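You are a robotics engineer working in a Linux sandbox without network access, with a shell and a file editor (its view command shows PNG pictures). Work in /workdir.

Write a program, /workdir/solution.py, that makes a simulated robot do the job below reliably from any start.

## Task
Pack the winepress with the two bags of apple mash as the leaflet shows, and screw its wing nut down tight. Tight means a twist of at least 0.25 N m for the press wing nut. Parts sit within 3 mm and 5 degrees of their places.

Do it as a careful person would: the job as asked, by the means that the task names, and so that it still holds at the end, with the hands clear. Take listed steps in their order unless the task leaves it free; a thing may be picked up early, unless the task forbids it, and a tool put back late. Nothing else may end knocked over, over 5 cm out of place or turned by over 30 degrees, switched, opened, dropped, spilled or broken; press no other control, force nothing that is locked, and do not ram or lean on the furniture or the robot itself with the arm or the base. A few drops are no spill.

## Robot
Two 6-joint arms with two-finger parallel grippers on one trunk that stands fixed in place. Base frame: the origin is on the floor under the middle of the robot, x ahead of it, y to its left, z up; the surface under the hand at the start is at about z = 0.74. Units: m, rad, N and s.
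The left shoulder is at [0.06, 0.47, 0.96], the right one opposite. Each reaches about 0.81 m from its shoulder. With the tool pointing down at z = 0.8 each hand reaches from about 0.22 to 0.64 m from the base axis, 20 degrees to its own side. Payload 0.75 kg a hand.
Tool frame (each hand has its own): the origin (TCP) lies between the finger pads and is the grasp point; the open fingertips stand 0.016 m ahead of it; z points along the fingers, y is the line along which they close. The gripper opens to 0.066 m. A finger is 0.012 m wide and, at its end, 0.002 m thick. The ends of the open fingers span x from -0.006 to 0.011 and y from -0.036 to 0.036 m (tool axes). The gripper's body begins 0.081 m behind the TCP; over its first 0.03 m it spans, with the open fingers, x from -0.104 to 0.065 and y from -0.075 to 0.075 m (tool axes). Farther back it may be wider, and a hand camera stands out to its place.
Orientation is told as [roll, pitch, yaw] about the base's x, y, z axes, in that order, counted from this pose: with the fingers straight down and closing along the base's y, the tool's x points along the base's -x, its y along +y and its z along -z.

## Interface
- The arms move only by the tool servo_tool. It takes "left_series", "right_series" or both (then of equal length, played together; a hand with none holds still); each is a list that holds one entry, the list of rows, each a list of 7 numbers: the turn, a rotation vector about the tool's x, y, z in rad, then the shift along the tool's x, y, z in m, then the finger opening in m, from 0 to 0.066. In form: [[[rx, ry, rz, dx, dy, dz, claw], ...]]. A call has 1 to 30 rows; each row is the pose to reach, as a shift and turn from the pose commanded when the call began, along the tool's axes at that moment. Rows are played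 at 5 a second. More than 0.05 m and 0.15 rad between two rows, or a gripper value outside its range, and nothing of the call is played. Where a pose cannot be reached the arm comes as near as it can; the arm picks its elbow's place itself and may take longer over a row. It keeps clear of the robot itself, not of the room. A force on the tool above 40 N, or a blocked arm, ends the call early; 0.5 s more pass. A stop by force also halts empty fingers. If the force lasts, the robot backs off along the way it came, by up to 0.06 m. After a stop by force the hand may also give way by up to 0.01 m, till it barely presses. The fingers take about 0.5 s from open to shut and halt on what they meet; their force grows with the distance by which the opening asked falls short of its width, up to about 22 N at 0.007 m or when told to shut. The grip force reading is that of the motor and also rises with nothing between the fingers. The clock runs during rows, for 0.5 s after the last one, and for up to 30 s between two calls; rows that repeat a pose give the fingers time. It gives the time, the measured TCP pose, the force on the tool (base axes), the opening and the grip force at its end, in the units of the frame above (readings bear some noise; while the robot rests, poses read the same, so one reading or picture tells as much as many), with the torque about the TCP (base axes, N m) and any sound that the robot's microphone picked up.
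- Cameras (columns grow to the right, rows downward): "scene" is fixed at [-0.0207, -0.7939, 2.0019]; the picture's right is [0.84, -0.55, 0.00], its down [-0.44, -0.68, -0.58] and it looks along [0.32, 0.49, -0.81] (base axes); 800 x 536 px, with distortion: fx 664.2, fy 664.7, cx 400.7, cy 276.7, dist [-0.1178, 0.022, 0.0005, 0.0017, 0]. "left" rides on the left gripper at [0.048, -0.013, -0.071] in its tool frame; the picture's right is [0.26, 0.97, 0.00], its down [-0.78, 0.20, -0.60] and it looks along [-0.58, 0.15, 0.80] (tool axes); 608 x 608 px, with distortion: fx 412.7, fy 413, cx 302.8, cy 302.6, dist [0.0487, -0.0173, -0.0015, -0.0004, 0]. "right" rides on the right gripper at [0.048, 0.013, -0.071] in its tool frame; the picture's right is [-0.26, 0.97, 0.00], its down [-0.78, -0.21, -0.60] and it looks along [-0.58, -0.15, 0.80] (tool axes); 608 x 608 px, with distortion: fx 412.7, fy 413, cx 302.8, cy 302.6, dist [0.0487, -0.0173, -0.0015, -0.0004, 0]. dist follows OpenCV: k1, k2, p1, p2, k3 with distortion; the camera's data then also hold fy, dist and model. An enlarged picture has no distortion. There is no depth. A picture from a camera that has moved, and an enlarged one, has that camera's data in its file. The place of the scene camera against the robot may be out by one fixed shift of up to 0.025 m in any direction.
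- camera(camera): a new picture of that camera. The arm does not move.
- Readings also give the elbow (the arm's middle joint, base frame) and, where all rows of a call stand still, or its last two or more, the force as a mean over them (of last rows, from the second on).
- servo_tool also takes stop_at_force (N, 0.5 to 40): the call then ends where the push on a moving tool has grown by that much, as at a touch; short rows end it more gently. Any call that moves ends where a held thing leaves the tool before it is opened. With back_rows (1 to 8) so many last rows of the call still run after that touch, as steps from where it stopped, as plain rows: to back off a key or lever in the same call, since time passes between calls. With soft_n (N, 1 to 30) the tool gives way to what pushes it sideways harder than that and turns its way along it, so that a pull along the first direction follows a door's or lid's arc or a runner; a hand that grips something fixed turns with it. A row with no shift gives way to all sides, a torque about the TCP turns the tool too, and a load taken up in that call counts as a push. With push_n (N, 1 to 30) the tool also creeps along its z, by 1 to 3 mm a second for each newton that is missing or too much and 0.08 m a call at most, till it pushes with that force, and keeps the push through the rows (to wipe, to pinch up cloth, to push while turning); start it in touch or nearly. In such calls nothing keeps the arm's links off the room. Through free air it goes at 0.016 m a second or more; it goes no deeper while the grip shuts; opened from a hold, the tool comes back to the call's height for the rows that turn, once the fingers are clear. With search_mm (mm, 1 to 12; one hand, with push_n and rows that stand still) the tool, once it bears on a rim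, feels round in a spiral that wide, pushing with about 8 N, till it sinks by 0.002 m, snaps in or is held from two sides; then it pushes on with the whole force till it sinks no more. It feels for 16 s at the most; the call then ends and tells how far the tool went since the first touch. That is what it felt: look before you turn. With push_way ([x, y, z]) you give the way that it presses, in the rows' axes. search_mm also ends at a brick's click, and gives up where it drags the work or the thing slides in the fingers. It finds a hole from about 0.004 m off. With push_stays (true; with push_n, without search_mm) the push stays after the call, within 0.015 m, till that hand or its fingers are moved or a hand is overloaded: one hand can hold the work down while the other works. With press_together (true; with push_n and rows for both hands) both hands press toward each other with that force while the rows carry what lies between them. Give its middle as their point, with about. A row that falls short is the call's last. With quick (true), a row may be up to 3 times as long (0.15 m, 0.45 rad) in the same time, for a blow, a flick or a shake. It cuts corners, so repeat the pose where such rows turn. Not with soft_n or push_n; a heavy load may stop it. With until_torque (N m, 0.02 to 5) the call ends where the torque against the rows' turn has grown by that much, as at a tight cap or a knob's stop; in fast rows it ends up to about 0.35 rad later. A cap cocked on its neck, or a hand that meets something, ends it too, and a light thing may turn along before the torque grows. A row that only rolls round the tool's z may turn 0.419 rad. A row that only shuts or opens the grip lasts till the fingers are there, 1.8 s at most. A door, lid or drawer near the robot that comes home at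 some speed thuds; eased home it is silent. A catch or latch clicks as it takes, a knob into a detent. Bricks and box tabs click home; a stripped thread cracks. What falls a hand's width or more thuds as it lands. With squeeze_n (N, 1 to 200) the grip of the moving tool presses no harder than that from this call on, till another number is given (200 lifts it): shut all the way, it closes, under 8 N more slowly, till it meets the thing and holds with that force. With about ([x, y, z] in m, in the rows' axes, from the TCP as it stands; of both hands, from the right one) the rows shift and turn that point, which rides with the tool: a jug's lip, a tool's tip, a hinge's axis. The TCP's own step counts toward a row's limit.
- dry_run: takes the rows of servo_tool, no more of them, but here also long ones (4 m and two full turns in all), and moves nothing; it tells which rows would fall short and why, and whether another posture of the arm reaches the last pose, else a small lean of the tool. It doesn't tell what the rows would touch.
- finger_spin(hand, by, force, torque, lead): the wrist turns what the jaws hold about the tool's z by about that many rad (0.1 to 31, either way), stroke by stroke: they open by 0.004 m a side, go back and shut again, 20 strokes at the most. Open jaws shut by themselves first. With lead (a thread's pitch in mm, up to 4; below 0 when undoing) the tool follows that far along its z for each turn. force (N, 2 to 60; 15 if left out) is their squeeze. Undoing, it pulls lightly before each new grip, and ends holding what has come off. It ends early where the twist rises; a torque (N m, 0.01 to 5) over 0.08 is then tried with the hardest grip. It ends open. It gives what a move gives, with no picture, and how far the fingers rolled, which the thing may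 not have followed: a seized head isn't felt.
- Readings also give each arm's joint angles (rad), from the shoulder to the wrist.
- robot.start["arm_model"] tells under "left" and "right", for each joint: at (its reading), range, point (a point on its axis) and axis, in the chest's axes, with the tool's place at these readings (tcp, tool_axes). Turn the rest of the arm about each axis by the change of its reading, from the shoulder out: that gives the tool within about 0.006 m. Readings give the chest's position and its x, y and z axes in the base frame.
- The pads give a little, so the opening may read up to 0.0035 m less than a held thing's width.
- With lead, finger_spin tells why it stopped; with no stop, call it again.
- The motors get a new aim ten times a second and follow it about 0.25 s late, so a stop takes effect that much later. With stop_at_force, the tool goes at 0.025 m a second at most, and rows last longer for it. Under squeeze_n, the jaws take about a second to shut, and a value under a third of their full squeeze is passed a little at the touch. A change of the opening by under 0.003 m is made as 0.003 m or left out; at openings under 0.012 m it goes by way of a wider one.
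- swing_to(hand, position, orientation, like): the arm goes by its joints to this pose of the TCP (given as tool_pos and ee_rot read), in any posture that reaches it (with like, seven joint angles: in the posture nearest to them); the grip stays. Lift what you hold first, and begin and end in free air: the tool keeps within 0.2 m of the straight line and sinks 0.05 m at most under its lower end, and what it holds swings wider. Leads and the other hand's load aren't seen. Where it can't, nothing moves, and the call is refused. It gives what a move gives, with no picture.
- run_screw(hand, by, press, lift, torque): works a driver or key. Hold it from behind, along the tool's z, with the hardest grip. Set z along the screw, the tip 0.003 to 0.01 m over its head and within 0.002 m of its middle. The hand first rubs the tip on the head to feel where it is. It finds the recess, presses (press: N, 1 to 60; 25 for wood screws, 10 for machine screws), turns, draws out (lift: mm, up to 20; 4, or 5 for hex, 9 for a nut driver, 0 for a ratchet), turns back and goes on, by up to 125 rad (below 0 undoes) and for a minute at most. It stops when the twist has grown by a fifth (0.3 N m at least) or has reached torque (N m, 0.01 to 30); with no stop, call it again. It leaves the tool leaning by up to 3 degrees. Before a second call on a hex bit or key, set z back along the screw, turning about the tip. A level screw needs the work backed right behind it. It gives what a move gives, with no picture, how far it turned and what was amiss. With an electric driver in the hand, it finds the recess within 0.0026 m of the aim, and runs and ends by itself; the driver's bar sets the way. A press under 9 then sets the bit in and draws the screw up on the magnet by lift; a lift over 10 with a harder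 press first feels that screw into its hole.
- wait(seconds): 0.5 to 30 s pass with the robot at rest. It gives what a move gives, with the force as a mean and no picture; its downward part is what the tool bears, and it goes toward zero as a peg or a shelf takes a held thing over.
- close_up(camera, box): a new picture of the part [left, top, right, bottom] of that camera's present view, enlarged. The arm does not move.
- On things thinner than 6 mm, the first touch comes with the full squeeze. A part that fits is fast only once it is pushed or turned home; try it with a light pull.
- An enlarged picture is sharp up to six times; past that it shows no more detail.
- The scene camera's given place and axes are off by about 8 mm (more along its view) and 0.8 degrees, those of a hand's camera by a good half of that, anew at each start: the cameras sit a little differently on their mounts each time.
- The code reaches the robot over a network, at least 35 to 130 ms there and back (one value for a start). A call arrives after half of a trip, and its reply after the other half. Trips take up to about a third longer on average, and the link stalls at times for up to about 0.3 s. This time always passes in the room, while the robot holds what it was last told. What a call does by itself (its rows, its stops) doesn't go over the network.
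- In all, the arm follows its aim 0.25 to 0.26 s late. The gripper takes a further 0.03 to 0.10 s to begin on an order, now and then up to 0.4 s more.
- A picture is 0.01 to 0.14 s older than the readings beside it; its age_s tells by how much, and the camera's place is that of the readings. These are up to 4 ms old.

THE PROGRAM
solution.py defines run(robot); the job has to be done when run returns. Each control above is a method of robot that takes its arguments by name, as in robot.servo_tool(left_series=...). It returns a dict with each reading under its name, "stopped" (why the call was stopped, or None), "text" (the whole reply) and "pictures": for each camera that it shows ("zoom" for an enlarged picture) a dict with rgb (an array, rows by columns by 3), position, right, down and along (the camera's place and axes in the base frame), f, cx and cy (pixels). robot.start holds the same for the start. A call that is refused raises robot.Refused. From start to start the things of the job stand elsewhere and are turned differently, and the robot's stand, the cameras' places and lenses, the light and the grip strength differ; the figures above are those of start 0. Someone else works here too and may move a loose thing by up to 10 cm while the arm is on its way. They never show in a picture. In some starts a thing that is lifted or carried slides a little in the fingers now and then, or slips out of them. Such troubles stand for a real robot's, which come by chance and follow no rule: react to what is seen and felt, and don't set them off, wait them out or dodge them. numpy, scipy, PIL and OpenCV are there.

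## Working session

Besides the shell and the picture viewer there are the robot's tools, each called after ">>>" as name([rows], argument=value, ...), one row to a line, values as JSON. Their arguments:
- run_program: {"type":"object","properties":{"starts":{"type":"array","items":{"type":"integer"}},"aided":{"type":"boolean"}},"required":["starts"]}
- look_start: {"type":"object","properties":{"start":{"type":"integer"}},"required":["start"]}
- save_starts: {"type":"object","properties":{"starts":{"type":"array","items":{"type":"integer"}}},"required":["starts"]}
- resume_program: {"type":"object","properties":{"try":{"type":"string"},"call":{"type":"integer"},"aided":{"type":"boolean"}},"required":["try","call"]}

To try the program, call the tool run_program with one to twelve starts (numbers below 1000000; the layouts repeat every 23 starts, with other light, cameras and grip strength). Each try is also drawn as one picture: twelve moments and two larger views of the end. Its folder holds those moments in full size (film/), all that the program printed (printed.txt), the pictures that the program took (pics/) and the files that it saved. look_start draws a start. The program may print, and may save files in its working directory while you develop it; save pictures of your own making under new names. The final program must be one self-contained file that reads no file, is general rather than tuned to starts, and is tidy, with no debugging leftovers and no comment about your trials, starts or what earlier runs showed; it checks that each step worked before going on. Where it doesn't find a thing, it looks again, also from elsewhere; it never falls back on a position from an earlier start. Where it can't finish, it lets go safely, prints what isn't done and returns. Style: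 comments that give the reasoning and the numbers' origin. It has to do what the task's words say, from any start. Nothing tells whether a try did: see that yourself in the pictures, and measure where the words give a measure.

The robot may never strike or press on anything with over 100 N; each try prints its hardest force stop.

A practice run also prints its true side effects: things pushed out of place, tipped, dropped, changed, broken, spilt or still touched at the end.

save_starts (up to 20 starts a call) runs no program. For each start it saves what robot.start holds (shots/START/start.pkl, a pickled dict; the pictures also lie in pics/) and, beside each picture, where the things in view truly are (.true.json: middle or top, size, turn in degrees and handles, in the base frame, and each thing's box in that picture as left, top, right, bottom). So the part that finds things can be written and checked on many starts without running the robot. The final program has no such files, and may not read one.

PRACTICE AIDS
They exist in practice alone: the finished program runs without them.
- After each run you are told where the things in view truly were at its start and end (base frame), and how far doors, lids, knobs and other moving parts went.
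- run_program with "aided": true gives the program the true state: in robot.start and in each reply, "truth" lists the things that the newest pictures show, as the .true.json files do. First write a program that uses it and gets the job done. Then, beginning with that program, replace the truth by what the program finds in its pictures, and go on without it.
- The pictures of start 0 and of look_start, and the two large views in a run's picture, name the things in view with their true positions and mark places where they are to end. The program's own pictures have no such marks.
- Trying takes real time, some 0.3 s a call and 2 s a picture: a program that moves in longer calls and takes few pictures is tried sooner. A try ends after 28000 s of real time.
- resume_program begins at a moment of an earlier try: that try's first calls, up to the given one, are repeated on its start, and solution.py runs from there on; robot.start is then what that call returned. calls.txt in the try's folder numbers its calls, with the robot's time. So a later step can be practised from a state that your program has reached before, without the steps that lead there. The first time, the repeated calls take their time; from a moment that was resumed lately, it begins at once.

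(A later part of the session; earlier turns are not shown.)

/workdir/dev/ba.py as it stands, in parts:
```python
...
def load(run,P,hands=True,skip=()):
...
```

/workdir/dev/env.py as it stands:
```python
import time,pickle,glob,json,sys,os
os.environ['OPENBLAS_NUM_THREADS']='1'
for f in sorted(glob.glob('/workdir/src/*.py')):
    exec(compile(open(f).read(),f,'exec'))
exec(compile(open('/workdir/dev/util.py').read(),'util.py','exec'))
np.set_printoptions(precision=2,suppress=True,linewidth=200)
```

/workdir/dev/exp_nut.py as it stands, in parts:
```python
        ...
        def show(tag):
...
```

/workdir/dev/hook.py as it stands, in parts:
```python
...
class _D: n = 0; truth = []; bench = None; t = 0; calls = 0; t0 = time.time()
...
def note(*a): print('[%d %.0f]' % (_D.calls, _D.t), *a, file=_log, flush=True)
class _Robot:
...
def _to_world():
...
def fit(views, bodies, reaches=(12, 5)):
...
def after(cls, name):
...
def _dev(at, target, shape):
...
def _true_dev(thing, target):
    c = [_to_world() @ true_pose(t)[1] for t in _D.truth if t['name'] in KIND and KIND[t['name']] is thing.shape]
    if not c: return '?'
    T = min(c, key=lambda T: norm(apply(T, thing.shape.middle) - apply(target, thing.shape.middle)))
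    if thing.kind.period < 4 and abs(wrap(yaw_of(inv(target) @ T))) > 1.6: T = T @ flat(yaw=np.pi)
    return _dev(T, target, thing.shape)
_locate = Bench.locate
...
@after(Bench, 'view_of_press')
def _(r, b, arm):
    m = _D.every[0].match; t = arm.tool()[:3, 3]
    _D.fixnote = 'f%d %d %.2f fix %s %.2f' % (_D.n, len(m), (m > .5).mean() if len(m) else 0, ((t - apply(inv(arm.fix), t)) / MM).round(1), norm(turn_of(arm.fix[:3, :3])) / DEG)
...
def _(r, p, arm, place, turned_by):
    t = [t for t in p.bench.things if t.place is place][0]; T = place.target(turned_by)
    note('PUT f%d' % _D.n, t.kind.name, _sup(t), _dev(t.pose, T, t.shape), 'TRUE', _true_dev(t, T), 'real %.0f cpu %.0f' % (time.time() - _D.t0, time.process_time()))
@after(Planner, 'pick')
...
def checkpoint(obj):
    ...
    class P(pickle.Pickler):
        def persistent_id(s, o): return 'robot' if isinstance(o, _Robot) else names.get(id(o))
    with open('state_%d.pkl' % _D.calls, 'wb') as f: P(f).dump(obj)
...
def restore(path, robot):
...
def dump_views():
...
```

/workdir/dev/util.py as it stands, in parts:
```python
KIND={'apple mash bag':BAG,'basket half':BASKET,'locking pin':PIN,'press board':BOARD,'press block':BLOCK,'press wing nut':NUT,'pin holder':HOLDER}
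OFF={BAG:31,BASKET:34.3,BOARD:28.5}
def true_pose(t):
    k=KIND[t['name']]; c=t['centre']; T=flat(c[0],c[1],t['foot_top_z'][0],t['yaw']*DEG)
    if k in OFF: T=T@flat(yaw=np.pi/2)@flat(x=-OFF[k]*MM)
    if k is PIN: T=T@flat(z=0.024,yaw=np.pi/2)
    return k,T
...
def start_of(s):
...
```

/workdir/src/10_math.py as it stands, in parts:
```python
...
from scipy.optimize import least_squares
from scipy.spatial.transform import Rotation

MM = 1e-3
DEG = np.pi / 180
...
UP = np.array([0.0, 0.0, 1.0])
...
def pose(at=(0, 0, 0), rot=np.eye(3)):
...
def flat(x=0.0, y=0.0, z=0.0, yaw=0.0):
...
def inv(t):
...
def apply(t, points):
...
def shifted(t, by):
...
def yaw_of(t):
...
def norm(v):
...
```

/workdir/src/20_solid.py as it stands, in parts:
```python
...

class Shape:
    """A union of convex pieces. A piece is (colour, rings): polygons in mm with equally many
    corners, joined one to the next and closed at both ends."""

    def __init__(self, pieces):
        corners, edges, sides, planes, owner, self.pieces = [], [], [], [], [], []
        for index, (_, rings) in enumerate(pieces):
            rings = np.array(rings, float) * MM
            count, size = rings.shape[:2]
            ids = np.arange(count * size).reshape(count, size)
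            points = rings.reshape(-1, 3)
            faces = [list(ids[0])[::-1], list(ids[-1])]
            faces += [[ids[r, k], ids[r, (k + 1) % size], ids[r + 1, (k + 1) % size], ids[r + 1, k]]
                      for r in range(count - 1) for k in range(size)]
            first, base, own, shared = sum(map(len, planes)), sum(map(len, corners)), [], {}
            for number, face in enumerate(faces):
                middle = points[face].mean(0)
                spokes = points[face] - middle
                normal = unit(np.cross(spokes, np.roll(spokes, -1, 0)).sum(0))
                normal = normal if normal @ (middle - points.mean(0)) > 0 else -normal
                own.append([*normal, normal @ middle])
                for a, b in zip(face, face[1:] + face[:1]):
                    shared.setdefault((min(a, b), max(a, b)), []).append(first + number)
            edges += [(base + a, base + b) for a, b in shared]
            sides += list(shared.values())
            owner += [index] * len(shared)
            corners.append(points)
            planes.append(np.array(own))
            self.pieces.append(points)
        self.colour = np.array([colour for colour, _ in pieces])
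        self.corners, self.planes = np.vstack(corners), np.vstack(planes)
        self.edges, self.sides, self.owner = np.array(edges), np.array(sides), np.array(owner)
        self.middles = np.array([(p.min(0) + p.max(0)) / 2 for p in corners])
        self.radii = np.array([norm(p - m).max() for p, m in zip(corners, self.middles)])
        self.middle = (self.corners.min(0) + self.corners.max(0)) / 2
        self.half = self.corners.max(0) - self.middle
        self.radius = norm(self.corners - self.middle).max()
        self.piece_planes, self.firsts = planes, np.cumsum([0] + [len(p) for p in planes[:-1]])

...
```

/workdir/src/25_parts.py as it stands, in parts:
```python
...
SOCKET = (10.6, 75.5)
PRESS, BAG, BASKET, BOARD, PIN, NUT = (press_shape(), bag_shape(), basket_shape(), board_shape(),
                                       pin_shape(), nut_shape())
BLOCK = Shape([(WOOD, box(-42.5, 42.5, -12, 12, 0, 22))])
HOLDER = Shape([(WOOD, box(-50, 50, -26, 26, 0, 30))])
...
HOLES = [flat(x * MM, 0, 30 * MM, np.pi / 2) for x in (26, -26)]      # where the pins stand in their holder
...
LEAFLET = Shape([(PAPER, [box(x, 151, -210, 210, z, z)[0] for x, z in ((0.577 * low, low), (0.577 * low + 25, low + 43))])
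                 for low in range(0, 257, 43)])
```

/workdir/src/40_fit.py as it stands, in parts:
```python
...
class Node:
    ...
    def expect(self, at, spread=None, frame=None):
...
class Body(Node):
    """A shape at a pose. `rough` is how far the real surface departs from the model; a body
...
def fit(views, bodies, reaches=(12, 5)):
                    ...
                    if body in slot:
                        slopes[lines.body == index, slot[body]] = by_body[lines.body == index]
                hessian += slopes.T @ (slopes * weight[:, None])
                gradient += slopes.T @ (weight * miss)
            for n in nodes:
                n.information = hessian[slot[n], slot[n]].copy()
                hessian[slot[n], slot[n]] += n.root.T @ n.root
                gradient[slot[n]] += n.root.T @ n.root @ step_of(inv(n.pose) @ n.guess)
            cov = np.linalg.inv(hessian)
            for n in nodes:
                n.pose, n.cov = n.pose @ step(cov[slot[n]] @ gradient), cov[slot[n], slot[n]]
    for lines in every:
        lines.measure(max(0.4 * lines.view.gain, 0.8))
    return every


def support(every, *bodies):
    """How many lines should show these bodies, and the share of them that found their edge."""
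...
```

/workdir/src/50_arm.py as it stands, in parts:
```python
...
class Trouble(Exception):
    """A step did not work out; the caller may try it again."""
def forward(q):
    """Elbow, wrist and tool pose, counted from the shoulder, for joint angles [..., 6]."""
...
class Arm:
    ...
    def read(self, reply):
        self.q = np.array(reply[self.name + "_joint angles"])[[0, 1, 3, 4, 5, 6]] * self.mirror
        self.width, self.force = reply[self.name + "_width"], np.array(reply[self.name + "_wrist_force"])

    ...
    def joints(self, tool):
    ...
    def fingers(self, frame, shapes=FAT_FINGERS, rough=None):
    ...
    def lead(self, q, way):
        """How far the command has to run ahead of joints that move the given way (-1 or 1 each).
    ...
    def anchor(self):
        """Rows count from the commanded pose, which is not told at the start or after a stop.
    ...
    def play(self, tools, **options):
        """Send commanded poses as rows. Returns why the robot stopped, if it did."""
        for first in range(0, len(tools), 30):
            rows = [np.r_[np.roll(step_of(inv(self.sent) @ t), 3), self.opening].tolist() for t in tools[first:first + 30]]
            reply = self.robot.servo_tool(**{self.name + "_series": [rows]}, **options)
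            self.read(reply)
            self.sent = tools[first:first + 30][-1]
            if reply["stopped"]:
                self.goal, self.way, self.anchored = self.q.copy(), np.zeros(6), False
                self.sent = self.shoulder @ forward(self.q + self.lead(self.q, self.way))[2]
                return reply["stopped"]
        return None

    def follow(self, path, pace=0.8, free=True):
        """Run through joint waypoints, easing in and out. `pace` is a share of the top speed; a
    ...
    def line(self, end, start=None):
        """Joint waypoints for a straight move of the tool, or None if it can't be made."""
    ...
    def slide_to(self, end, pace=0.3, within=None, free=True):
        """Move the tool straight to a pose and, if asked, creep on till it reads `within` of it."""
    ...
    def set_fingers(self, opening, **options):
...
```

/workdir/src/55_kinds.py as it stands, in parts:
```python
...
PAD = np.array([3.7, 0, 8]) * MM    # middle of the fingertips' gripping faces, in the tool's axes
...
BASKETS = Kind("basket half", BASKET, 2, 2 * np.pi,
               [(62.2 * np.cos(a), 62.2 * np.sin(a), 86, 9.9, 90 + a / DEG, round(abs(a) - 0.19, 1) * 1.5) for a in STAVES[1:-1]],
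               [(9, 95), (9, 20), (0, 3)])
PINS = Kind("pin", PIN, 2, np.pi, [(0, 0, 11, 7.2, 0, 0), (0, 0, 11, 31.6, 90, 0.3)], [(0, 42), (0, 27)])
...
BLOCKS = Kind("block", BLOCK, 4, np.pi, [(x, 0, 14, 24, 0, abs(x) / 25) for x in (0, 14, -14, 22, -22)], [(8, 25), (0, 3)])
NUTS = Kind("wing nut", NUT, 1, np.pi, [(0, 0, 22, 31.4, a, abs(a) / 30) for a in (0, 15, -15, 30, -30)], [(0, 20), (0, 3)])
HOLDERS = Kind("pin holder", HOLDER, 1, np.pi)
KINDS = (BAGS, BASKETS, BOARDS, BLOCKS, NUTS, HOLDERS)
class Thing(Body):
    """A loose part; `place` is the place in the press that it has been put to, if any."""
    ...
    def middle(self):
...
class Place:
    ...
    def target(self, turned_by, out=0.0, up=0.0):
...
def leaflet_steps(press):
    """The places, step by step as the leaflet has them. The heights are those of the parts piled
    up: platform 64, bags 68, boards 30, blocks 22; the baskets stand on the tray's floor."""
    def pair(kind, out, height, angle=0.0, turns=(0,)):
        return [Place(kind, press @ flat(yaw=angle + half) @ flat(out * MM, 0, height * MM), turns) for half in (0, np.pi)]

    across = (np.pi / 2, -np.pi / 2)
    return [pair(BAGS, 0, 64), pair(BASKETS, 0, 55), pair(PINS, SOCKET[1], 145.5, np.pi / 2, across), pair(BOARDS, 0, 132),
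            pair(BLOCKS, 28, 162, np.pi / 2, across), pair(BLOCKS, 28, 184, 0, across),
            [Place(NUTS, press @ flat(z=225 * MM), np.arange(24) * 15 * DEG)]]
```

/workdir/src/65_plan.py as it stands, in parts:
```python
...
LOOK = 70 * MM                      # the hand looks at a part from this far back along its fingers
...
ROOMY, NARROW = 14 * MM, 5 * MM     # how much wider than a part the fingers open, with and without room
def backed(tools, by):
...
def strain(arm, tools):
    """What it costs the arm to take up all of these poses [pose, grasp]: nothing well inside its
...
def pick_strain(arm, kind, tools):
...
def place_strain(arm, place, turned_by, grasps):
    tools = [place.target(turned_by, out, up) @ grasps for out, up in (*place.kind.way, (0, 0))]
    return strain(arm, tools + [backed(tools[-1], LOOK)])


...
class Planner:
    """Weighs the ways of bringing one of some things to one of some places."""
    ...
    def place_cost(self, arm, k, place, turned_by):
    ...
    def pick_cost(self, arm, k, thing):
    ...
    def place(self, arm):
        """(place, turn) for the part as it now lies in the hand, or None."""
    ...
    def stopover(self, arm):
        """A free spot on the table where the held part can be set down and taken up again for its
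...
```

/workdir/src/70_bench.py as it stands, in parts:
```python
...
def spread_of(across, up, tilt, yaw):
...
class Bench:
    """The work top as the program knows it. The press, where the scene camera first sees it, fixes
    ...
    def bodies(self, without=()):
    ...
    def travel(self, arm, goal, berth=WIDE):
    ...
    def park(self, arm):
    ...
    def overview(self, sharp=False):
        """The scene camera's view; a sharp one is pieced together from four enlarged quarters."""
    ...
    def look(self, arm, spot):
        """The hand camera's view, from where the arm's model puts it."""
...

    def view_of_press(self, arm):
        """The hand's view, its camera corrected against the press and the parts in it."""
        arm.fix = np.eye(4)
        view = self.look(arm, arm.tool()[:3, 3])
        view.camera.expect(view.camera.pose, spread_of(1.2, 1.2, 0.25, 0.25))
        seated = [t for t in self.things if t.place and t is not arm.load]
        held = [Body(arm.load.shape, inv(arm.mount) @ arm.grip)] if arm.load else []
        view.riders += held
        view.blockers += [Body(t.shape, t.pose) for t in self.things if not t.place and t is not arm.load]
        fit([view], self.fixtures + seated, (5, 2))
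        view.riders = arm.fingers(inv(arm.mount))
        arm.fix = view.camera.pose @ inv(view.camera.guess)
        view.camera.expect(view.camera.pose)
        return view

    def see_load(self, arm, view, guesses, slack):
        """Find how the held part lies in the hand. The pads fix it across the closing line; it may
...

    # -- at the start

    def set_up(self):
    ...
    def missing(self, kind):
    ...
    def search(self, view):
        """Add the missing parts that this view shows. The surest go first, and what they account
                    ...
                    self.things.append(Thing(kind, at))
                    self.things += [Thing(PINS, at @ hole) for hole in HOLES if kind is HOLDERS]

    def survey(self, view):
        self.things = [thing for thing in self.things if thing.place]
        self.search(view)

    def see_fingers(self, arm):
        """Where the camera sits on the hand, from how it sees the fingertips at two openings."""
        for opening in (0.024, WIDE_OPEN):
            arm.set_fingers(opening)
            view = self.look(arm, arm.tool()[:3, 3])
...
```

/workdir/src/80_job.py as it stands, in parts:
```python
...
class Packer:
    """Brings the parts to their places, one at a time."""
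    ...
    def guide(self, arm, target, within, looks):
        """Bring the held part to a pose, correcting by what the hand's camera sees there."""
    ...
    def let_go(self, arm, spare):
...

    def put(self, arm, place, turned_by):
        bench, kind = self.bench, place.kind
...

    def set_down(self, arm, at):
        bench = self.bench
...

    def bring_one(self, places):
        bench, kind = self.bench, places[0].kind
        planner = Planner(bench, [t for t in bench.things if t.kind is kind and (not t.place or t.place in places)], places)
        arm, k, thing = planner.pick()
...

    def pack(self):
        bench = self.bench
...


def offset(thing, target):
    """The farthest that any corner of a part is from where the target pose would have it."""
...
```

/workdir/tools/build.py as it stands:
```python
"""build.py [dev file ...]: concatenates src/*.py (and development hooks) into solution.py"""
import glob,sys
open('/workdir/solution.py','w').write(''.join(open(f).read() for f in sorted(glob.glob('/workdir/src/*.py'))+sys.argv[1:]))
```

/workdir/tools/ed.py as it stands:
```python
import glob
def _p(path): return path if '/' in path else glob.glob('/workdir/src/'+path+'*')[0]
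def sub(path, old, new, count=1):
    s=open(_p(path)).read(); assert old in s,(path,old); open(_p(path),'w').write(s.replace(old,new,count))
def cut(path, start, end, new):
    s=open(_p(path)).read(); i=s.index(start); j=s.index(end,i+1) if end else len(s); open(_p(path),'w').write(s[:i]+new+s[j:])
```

```bash
cd /workdir && python3 - <<'EOF'
import sys; sys.path.insert(0,'/workdir/tools')
from ed import *
sub('55','[(0, 20), (0, 3)])\nHOLDERS','[(0, 28), (0, 11)])\nHOLDERS')
sub('55','pair(BASKETS, 0, 55), pair(PINS, SOCKET[1], 145.5,','pair(BASKETS, 0, 56), pair(PINS, SOCKET[1], 146,')
sub('55','press @ flat(z=225 * MM)','press @ flat(z=217 * MM)')
sub('65','''    return strain(arm, tools + [backed(tools[-1], LOOK)])''','''    twists = (15 * DEG, 30 * DEG, 45 * DEG) if place.kind is NUTS else ()       # to start its thread
    tools += [place.target(turned_by - twist) @ grasps for twist in twists]
    return strain(arm, tools + [backed(tools[-1], LOOK)])''')
sub('70','''    # -- at the start
''','''    def inspect(self, thing, views):
        """Fit a part that has been put in. If it is about level and at its height, it is taken
        to rest on its seat, which sharpens the rest."""
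        thing.expect(thing.pose, spread_of(2, 2, 2, 2))
        _, share = support(fit(views, self.bodies(), (5, 2)), thing)
        seat = thing.place.frame[2, 3]
        resting = share > 0.5 and abs(thing.pose[2, 3] - seat) < 3.5 * MM and thing.pose[2, 2] > np.cos(3.5 * DEG)
        if resting:
            at = flat(*thing.middle[:2], seat, yaw_of(thing.pose)) @ pose(-thing.shape.middle * (1, 1, 0))
            thing.expect(at, spread_of(2, 0.1, 0.1, 2))
            fit(views, self.bodies(), (3, 1.5))
        thing.expect(thing.pose)
        return resting

    # -- at the start
''')
sub('70','''    def view_of_press(self, arm):
        """The hand's view, its camera corrected against the press and the parts in it."""''','''    def view_of_press(self, arm, doubtful=None):
        """The hand's view, its camera corrected against the press and the parts in it."""''')
sub('70','''        seated = [t for t in self.things if t.place and t is not arm.load]
        held = [Body(arm.load.shape, inv(arm.mount) @ arm.grip)] if arm.load else []
        view.riders += held
        view.blockers += [Body(t.shape, t.pose) for t in self.things if not t.place and t is not arm.load]
        fit([view], self.fixtures + seated, (5, 2))
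        view.riders = arm.fingers(inv(arm.mount))
''','''        sure = [t for t in self.things if t.place and t is not doubtful]
        unsure = [Body(t.shape, arm.tool() @ arm.grip if t is arm.load else t.pose) for t in self.things if t not in sure]
        fit([view], self.fixtures + sure + unsure, (5, 2))
''')
sub('70','''        self.things = [thing for thing in self.things if thing.place]
        self.search(view)
''','''        self.things = [thing for thing in self.things if thing.place]
        self.search(view)
        holders = [thing for thing in self.things if thing.kind is HOLDERS]
        pins = [Thing(PINS, holder.pose @ hole) for holder in holders for hole in HOLES]
        pins.sort(key=lambda pin: -support(fit([view], self.bodies() + [pin], (3,)), pin)[1])
        self.things += pins[:self.missing(PINS)]
''')
sub('70','''                    self.things += [Thing(PINS, at @ hole) for hole in HOLES if kind is HOLDERS]
''','')
sub('40','''            cov = np.linalg.inv(hessian)
''','''            cov = np.linalg.inv(hessian) if nodes else None
''')
sub('50','''        self.width, self.force = reply[self.name + "_width"], np.array(reply[self.name + "_wrist_force"])''','''        self.width, self.force = reply[self.name + "_width"], np.array(reply[self.name + "_wrist_force"])''')
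sub('50','''                self.sent = self.shoulder @ forward(self.q + self.lead(self.q, self.way))[2]
''','''                self.sent = self.shoulder @ forward(self.q)[2]
''')
cut('80','    def put(self','    def set_down','''    def press_home(self, arm, target):
        """Lower the held part onto its seat. Where it is held up, circle with a light push till it sinks."""
        for radius in (0, 2 * MM, 3 * MM, 4 * MM):
            high = arm.load.pose[2, 3] - target[2, 3]
            if radius:
                angles = np.linspace(0, 4 * np.pi, 17)[1:]
                circle = np.c_[np.cos(angles), np.sin(angles), np.zeros(16)] * radius * np.sin(angles / 4)[:, None]
                tools = np.array([shifted(target @ inv(arm.grip), shift + max(high - 4 * MM, -MM) * UP) for shift in circle])
                arm.follow(arm.joints(tools), 0.04, free=False)
                high = (arm.tool() @ arm.grip)[2, 3] - target[2, 3]
            for _ in range(8):
                arm.slide_to(shifted(target, max(high - 5 * MM, -MM) * UP) @ inv(arm.grip), 0.15, free=False)
                before, high = high, (arm.tool() @ arm.grip)[2, 3] - target[2, 3]
                if before < 4 * MM or before - high < 2 * MM:
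                    break
            self.bench.see_load(arm, self.bench.view_of_press(arm), [arm.grip], 1)
            if arm.load.pose[2, 3] - target[2, 3] < 3.5 * MM:
                return
        raise Trouble(f"the {arm.load.kind.name} does not go home")

    def put(self, arm, place, turned_by):
        bench, kind = self.bench, place.kind
        bench.travel(arm, arm.joints(place.target(turned_by, *kind.way[0]) @ inv(arm.grip)))
        bench.see_load(arm, bench.view_of_press(arm), [arm.grip], 3)
        for out, up in kind.way[:-1]:
            self.guide(arm, place.target(turned_by, out, up), 2 * MM, 2)
        self.guide(arm, place.target(turned_by, *kind.way[-1]), MM, 3)
        self.press_home(arm, place.target(turned_by))
        if kind is NUTS:
            for twist in np.arange(1, 7) * 15 * DEG:
                tool = place.target(turned_by - twist, 0, -3 * MM) @ inv(arm.grip)
                if not (arm.line(tool) is not None and arm.line(backed(tool, LOOK), tool) is not None):
                    break
                arm.slide_to(tool, free=False)
        thing = self.let_go(arm, NARROW)
        thing.place, views = place, []
        for back in (30 * MM, 40 * MM):
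            arm.slide_to(backed(arm.tool(arm.goal), back), 0.25)
            views.append(bench.view_of_press(arm, thing))
        thing.resting = bench.inspect(thing, views)

''')
cut('80','    def pack(self','def offset','''    def recover(self):
        """After a mishap: put down what is still held, draw back, and look at everything anew."""
        bench = self.bench
        for arm in bench.arms:
            if not arm.anchored:
                arm.anchor()
            if arm.load:
                arm.set_fingers(0)
                if arm.width > 4 * MM:
                    arm.slide_to(shifted(arm.tool(), 30 * MM * UP), 0.2)
                    bench.see_load(arm, bench.look(arm, arm.tool()[:3, 3]), [arm.grip], 5)
                    self.set_down(arm, self.planner.stopover(arm))
                else:
                    bench.things.remove(arm.load)
                    arm.load = None
            elif abs(arm.goal - arm.parked).max() > 0.1:
                arm.set_fingers(max(arm.opening, arm.width + NARROW))
            if abs(arm.goal - arm.parked).max() > 0.1:
                path = arm.line(backed(arm.tool(), 50 * MM))
                if path is not None:
                    arm.follow(path[1:], 0.3)
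        for arm in bench.arms:
            bench.park(arm)
        bench.survey(bench.overview(sharp=True))

    def pack(self):
        bench = self.bench
        for places in leaflet_steps(bench.press.pose):
            places = [next((t.place for t in bench.things if t.place and np.allclose(t.place.frame, p.frame)), p) for p in places]
            for _ in range(8):
                open_places = [p for p in places if not any(t.place is p for t in bench.things)]
                if not open_places:
                    break
                try:
                    self.bring_one(open_places)
                except Trouble as trouble:
                    print(f"Trying again: {trouble}.")
                    self.recover()
            else:
                raise Trouble("gave up")


''')
sub('80','''        planner = Planner(bench,''','''        self.planner = planner = Planner(bench,''')
sub('./dev/hook.py','''def _(r, b, arm):
    m = _D.every''','''def _(r, b, arm, *a):
    m = _D.every''')
sub('./dev/hook.py',"""o): return 'robot' if isinstance(o, _Robot) else""","""o): return 'robot' if isinstance(o, _Robot) else 'Planner' if isinstance(o, Planner) else""")
sub('./dev/hook.py',"""'PUT f%d' % _D.n, t.kind.name,""","""'PUT f%d' % _D.n, t.kind.name, t.resting,""")
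sub('./dev/hook.py',"""    return _dev(T, target, thing.shape)""","""    tt = min([t for t in _D.truth if t['name'] in KIND and KIND[t['name']] is thing.shape], key=lambda t: norm(apply(_to_world(), t['centre']) - apply(T, thing.shape.middle)))
    return _dev(T, target, thing.shape).replace('| 0.0 0.0', '|').replace('| -0.0 0.0', '|').replace('| 0.0 -0.0', '|').replace('| -0.0 -0.0', '|') + ('tilt%s' % tt['tilt'] if tt.get('tilt') else '')""")
EOF
cat >> dev/hook.py <<'EOF'
@after(Packer, 'bring_one')
def _(r, p, *a): checkpoint(p)
@after(Packer, 'recover')
def _(r, p, *a): checkpoint(p)
EOF
cat > dev/exp_run.py <<'EOF'
def run(robot):
    try:
        if robot.start.get('t', 0) > 1: P = restore(open('/workdir/dev/resume.txt').read().strip(), robot)
        else:
            b = Bench(robot); b.set_up(); P = Packer(b); checkpoint(P)
        P.pack()
    except Exception: note(traceback.format_exc())
    dump_views(); note('done real %.0f cpu %.0f' % (time.time() - _D.t0, time.process_time()))
EOF
cat > tools/show.sh <<'EOF'
#!/bin/bash
# show.sh run-dir : the main lines of a log
grep -E "PICK|PUT|TROUBLE|STOPPED|REFUSED|survey|Error|done|NUT|line [0-9]+" $1/log.txt | grep -v wrapped | cut -c1-${2:-170}
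EOF
chmod +x tools/show.sh; python3 tools/build.py dev/hook.py dev/exp_run.py
```

```text
(no output)
```

>>> run_program(starts=[2], aided=true)

```text
start 2: the program ran to its end; ended at 471 s after 344 calls; force stops 0; side effects: cider pin is still touched; picture: runs/015_start2/film.png
truly, at the start (base frame, m): apple mash bag middle [0.369, 0.16, 0.774], turned 29.0 degrees; basket half middle [0.498, 0.112, 0.785], turned -101.0 degrees; locking pin middle [0.343, -0.222, 0.768], turned -129.0 degrees; press board middle [0.326, 0.361, 0.755], turned 140.0 degrees; press block middle [0.509, -0.498, 0.751], turned 20.0 degrees; press block middle [0.444, -0.412, 0.751], turned -107.0 degrees; apple mash bag middle [0.296, -0.098, 0.774], turned 75.0 degrees; basket half middle [0.585, -0.157, 0.785], turned 86.0 degrees; locking pin middle [0.31, -0.262, 0.768], turned -129.0 degrees; press board middle [0.538, 0.361, 0.755], turned 130.0 degrees; press block middle [0.309, -0.393, 0.751], turned -65.0 degrees; press block middle [0.621, -0.412, 0.751], turned 55.0 degrees; press wing nut middle [0.573, -0.297, 0.757], turned -176.0 degrees; pin holder middle [0.327, -0.242, 0.755], turned -129.0 degrees
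truly, at the end (base frame, m): apple mash bag middle [0.421, -0.102, 0.838], turned 90.0 degrees; basket half middle [0.486, -0.1, 0.841], turned -91.0 degrees; locking pin middle [0.45, -0.175, 0.884], turned -89.0 degrees; press board middle [0.326, 0.361, 0.755], turned 140.0 degrees; press block middle [0.509, -0.498, 0.751], turned 20.0 degrees; press block middle [0.444, -0.412, 0.751], turned -107.0 degrees; apple mash bag middle [0.48, -0.098, 0.838], turned -89.0 degrees; basket half middle [0.416, -0.1, 0.841], turned 90.0 degrees; locking pin middle [0.312, -0.262, 0.843], turned -130.0 degrees; press board middle [0.538, 0.361, 0.755], turned 130.0 degrees; press block middle [0.309, -0.393, 0.751], turned -65.0 degrees; press block middle [0.621, -0.412, 0.751], turned 55.0 degrees; press wing nut middle [0.573, -0.297, 0.757], turned -176.0 degrees; pin holder middle [0.327, -0.242, 0.755], turned -130.0 degrees
Trying again: no free spot for the pin.
```

```bash
cd /workdir && tools/show.sh runs/015_start2
```

```text
[9 10] survey f35 press [ 0.46 -0.09] -0.5 area [ 0.23  0.97 -0.76  0.59] cpu 7
[51 119] PICK bag right [ 0.3  -0.08  0.77] site [ 30. -21.  56.] lean 20 
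[100 180] PUT f84 bag True 154 0.97 <-1.1 1.0 0.0 | 0.0 -0.0 0.8> TRUE <-2.0 2.0 0.0 | 1.0> real 105 cpu 18
[100 180] PICK bag left [0.38 0.17 0.77] site [ 30. -16.  56.] lean 36 
[158 247] PUT f109 bag True 151 0.98 <-0.4 0.2 0.0 | 0.0 -0.0 -0.3> TRUE <-2.0 2.0 0.0 | 0.0> real 143 cpu 22
[158 247] PICK basket half right [ 0.59 -0.15  0.79] site [ 61. -12.  86.] lean 28 
[219 323] PUT f132 basket half True 397 0.86 <-0.9 -0.4 0.0 | -0.0 -0.0 -0.3> TRUE <-0.3 -0.0 0.0 | 0.0> real 183 cpu 25
[219 323] PICK basket half right [0.51 0.12 0.79] site [ 53. -33.  86.] lean 36 
[277 391] PUT f157 basket half True 468 0.95 <1.5 0.9 0.0 | -0.0 -0.0 -0.7> TRUE <2.7 2.0 0.0 | -1.0> real 218 cpu 28
[277 391] PICK pin right [ 0.35 -0.21  0.77] site [ 0.  0. 11.] lean 0 
[327 447] PUT f178 pin True 111 0.95 <-0.0 -1.4 0.0 | 0.0 0.0 0.1> TRUE <-0.0 -0.5 -0.0 | 1.0> real 247 cpu 31
[327 447] PICK pin right [ 0.31 -0.25  0.77] site [ 0.  0. 11.] lean 0 
[341 463] TROUBLE f183 no free spot for the pin
[344 471] TROUBLE f184 no free spot for the pin
  File "solution.py", line 1631, in pack
  File "solution.py", line 1595, in bring_one
  File "solution.py", line 1264, in stopover
  File "solution.py", line 1773, in run
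  File "solution.py", line 1634, in pack
  File "solution.py", line 1608, in recover
  File "solution.py", line 1264, in stopover
[344 471] done real 269 cpu 41
```

```bash
cd /workdir && cp -r src bak/02 && python3 - <<'EOF'
import sys; sys.path.insert(0,'/workdir/tools')
from ed import *
cut('20','class Shape:','        self.colour = np.array','''class Shape:
    """A union of convex pieces, each given as (colour, its corners in mm)."""

    def __init__(self, pieces):
        corners, edges, sides, planes, owner = [], [], [], [], []
        for index, (_, points) in enumerate(pieces):
            points = np.reshape(points, (-1, 3)) * MM
            hull = ConvexHull(points)
            # Triangles that lie in one plane make one face, and only edges between faces are kept.
            face = (abs(hull.equations[:, None] - hull.equations).max(-1) < 1e-6).argmax(1)
            first, face = np.unique(face, return_inverse=True)
            triangle, corner = np.nonzero(face[:, None] < face[hull.neighbors])
            edges.append(sum(map(len, corners)) + hull.simplices[triangle[:, None], (corner[:, None] + (1, 2)) % 3])
            sides.append(sum(map(len, planes)) + np.c_[face[triangle], face[hull.neighbors[triangle, corner]]])
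            owner += [index] * len(triangle)
            corners.append(points)
            planes.append(hull.equations[first] * (1, 1, 1, -1))
        self.pieces = corners
''')
sub('20','np.array(edges), np.array(sides), np.array(owner)','np.vstack(edges), np.vstack(sides), np.array(owner)')
sub('10','from scipy.spatial.transform','from scipy.spatial import ConvexHull\nfrom scipy.spatial.transform')
sub('./dev/util.py',"T=flat(c[0],c[1],t['foot_top_z'][0],t['yaw']*DEG)","T=flat(c[0],c[1],c[2]-HALF[k] if t.get('tilt') else t['foot_top_z'][0],t['yaw']*DEG)")
sub('./dev/util.py',"def true_pose","HALF={BAG:.034,BASKET:.045,BOARD:.015,PIN:.022,BLOCK:.011,NUT:.017,HOLDER:.015}\ndef true_pose")
EOF
cat > /tmp/b.py <<'EOF'
exec(open('/workdir/dev/env.py').read())
for n in 'PRESS BAG BASKET BOARD PIN NUT BLOCK LEAFLET'.split(): s=globals()[n]; print(n,len(s.pieces),len(s.planes),len(s.edges))
st,T=start_of(2); print({t['name']:t['size'] for t in T})
V,A=pickle.load(open('runs/015_start2/views.pkl','rb')); print(len(V)); print({t['name']:t['size'] for v in V for t in v['truth']})
EOF
python3 /tmp/b.py; cat dev/ba.py | head -60
```

```text
PRESS 60 485 1039
BAG 1 118 191
BASKET 42 276 576
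BOARD 4 37 87
PIN 3 36 90
NUT 6 196 472
BLOCK 1 6 12
LEAFLET 6 36 72
{'apple mash bag': [0.105, 0.044, 0.068], 'basket half': [0.165, 0.064, 0.09], 'locking pin': [0.008, 0.032, 0.044], 'press board': [0.11, 0.053, 0.03], 'press block': [0.085, 0.024, 0.022], 'press wing nut': [0.122, 0.065, 0.034], 'pin holder': [0.1, 0.052, 0.03]}
89
{'apple mash bag': [0.105, 0.044, 0.068], 'basket half': [0.165, 0.064, 0.09], 'locking pin': [0.008, 0.032, 0.044], 'press board': [0.11, 0.053, 0.03], 'press block': [0.085, 0.024, 0.022], 'press wing nut': [0.122, 0.065, 0.034], 'pin holder': [0.1, 0.052, 0.03], 'leaflet': [0.42, 0.193, 0.265]}
exec(open('/workdir/dev/env.py').read())
import scipy.sparse as sp
ONT=np.array([1e-3,1e-3,1e-5,1e-4,1e-4,.4*DEG])*[.4,.4,1,1,1,1]
def ba(groups,free,reach,iters=4,extra=[]):
    """groups: list of (views,bodies); bodies carry .kind"""
    keys=[(k,p) for k in free for p in PAR[k] if p not in FIXED.get(k,())]
    nodes=[n for vs,bs in groups for n in [v.camera for v in vs]+bs]
    nodes=[n for n in dict.fromkeys(nodes) if n.spread is not None]; slot={n:6*i for i,n in enumerate(nodes)}
    N=6*len(nodes)+len(keys)
    for vs,bs in groups:
        for v in vs:
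            if v.hand: v.hiders=fingers(v.hand,v.camera.pose,v.w+.004)+fingers(v.hand,v.camera.pose,v.w-.008)
    every=[Lines(v,bs+v.hiders,reach) for vs,bs in groups for v in vs]
    S={k:mk(k) for k in free}
    dV={k:np.array([mk(k,{**PAR[k],p:PAR[k][p]+.1}).corners-S[k].corners for kk,p in keys if kk==k])/.1 for k in free}
    col={k:np.array([6*len(nodes)+i for i,(kk,p) in enumerate(keys) if kk==k]) for k in free}
    for blur in np.geomspace(reach/2,max(reach/6,.6),iters):
        H=np.zeros((N,N)); g=np.zeros(N); rr=[]
        for l in every:
            if not len(l.pixel): continue
            miss,w,jc,jb=l.measure(blur); rr.append(np.c_[miss,l.match])
            for i,b in enumerate(l.bodies):
                m=l.body==i
                if not m.any(): continue
                J=[jc[m]]; c=[slot[l.view.camera]+np.arange(6)]
                if b in slot: J.append(jb[m]); c.append(slot[b]+np.arange(6))
                if b.kind in free:
                    e=b.shape.edges[l.edge[m]]; t=l.share[m][None,:,None]
                    J.append(((dV[b.kind][:,e[:,0]]*(1-t)+dV[b.kind][:,e[:,1]]*t)*jb[m,:3]).sum(2).T); c.append(col[b.kind])
                J=np.hstack(J); c=np.concatenate(c)
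                H[np.ix_(c,c)]+=J.T@(J*w[m,None]); g[c]+=J.T@(w[m]*miss[m])
        for n in nodes:
            s=slice(slot[n],slot[n]+6); H[s,s]+=np.diag(n.spread**-2); g[s]+=step_of(inv(n.pose)@n.guess)*n.spread**-2
        for i in range(len(keys)): H[6*len(nodes)+i,6*len(nodes)+i]+=1/1.5**2
        d=np.linalg.solve(H,g)
        for n in nodes: n.pose=n.pose@step(d[slot[n]:slot[n]+6])
        for i,(k,p) in enumerate(keys): PAR[k][p]+=d[6*len(nodes)+i]
        S={k:mk(k) for k in free}
        for vs,bs in groups:
            for b in bs:
                if b.kind in free: b.shape=S[b.kind]
        for l in every:
            for i,b in enumerate(l.bodies):
                m=l.body==i
                if m.any() and b.kind in free:
                    e=b.shape.corners[b.shape.edges[l.edge[m]]]; l.point[m]=e[:,0]+l.share[m,None]*(e[:,1]-e[:,0])
    rr=np.vstack(rr); print('reach',reach,'match',(rr[:,1]>.5).mean().round(3),'rms',np.sqrt((rr[rr[:,1]>.5,0]**2).mean()).round(3))
    return every
FIXED={'block':('l','w','h'),'holder':('l','w','h'),'pin':('pl','py','pr','h'),'board':('nr',),'bag':('z0','z1')}
def load(run,P,hands=True,skip=()):
    L=pickle.load(open(f'/workdir/runs/{run}/log.pkl','rb'))
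    S={k:mk(k) for k in PAR if k!='finger'}
    bodies=[]
    for k,T in (true_pose(t) for t in L[0]['truth'] if t['name'] in KIND):
        b=Body(S[k],T,ONT*([3,3,1,1,1,1] if k in('bag','basket','board') else 1),rough=.001 if k=='bag' else .0003); b.kind=k; bodies.append(b)
    press=Body(S['press'],P,[.02,.02,1e-5,1e-4,1e-4,.2],rough=.0005); press.kind='press'
    pics=[d for d in L if d['tag']=='pic']
    p=pics[0]['pictures']['scene']; sc=Node(stated_pose(p),[.02]*3+[.02]*3)
    v=View(p,sc); v.hand=None
    align(v,bodies,2*DEG,1*DEG); fit([v],[Body(b.shape,b.pose,None,b.rough) for b in bodies],(5,3))
```

```bash
cd /workdir && sed -i 's/BASKET:34.3/BASKET:35.5/' dev/util.py && cat > dev/off.py <<'EOF'
# offline: load src + hook, restore a checkpoint
import os,sys,glob,time
os.environ['OPENBLAS_NUM_THREADS']='1'
os.makedirs('/tmp/off_start0',exist_ok=True); os.chdir('/tmp/off_start0')
for f in sorted(glob.glob('/workdir/src/*.py'))+['/workdir/dev/hook.py']: exec(compile(open(f).read(),f,'exec'))
class _Fake:
    start={}; Refused=Exception
def load(run,call): return restore(glob.glob('/workdir/runs/%s*/state_%d.pkl'%(run,call))[0],_Fake())
def desc(kind,k):
    g=kind.grasps[k]; return 'site%s z%s x%s'%((apply(g,PAD)/MM).round(),g[:3,2].round(2),g[:3,0].round(1))
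EOF
cat > /tmp/b.py <<'EOF'
exec(open('/workdir/dev/off.py').read())
P=load('015',327); b=P.bench
places=[p for p in leaflet_steps(b.press.pose)[2] if not any(t.place and np.allclose(t.place.frame,p.frame) for t in b.things)]
th=[t for t in b.things if t.kind is PINS and not t.place]
pl=Planner(b,th,places)
for c,arm,k,place,tb in sorted(pl.endings,key=lambda e:e[0])[:14]:
    print('%.2f'%c,arm.name,desc(PINS,k),'%.1f'%tb,'place %.2f'%pl.place_cost(arm,k,place,tb),'pick',pick_strain(arm,PINS,th[0].pose@PINS.grasps[k:k+1]),'%.2f'%pl.pick_cost(arm,k,th[0]),arm.joints(place.target(tb,0,.042)@PINS.grasps[k]))
EOF
python3 /tmp/b.py
```

```text
0.53 right site[ 0.  0. 11.] z[-0.47  0.   -0.88] x[-0.9  0.   0.5] 1.6 place 0.38 pick [0.] inf [ 1.02  0.68  1.02 -0.52  1.19 -2.02]
0.53 right site[ 0.  0. 11.] z[ 0.47  0.   -0.88] x[0.9 0.  0.5] -1.6 place 0.38 pick [0.] inf [ 1.02  0.68  1.02 -0.52  1.19 -2.02]
0.58 right site[ 0.  0. 11.] z[-0.47  0.   -0.88] x[ 0.9  0.  -0.5] 1.6 place 0.38 pick [0.] inf [ 1.01  0.7   0.98 -0.51  1.2   1.1 ]
0.58 right site[ 0.  0. 11.] z[ 0.47  0.   -0.88] x[-0.9  0.  -0.5] -1.6 place 0.38 pick [0.] inf [ 1.01  0.7   0.98 -0.51  1.2   1.1 ]
0.63 right site[ 0.  0. 11.] z[-0.34  0.   -0.94] x[-0.9  0.   0.3] 1.6 place 0.28 pick [0.] inf [ 0.98  0.75  0.85 -0.37  1.33 -2.13]
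0.63 right site[ 0.  0. 11.] z[ 0.34  0.   -0.94] x[0.9 0.  0.3] -1.6 place 0.28 pick [0.] inf [ 0.98  0.75  0.85 -0.37  1.33 -2.13]
0.73 right site[ 0.  0. 11.] z[-0.   -0.34 -0.94] x[-0.  -0.9  0.3] 1.6 place inf pick [inf] inf [0.79 0.71 0.93 0.18 1.25 2.31]
0.73 right site[ 0.  0. 11.] z[ 0.    0.34 -0.94] x[-0.   0.9  0.3] -1.6 place inf pick [0.] inf [0.79 0.71 0.93 0.18 1.25 2.31]
0.79 right site[ 0.  0. 11.] z[-0.   -0.47 -0.88] x[-0.  -0.9  0.5] 1.6 place inf pick [inf] inf [0.75 0.63 1.11 0.32 1.08 2.19]
0.79 right site[ 0.  0. 11.] z[ 0.    0.47 -0.88] x[-0.   0.9  0.5] -1.6 place inf pick [0.] inf [0.75 0.63 1.11 0.32 1.08 2.19]
0.80 right site[ 0.  0. 11.] z[-0.   -0.47 -0.88] x[-0.   0.9 -0.5] 1.6 place inf pick [inf] inf [ 0.76  0.65  1.07  0.31  1.1  -0.93]
0.80 right site[ 0.  0. 11.] z[ 0.    0.47 -0.88] x[-0.  -0.9 -0.5] -1.6 place inf pick [inf] inf [ 0.76  0.65  1.07  0.31  1.1  -0.93]
0.81 right site[ 0.  0. 11.] z[-0.34  0.   -0.94] x[ 0.9  0.  -0.3] 1.6 place 0.28 pick [0.] inf [ 0.97  0.77  0.8  -0.37  1.35  0.99]
0.81 right site[ 0.  0. 11.] z[ 0.34  0.   -0.94] x[-0.9  0.  -0.3] -1.6 place 0.28 pick [0.] inf [ 0.97  0.77  0.8  -0.37  1.35  0.99]
```

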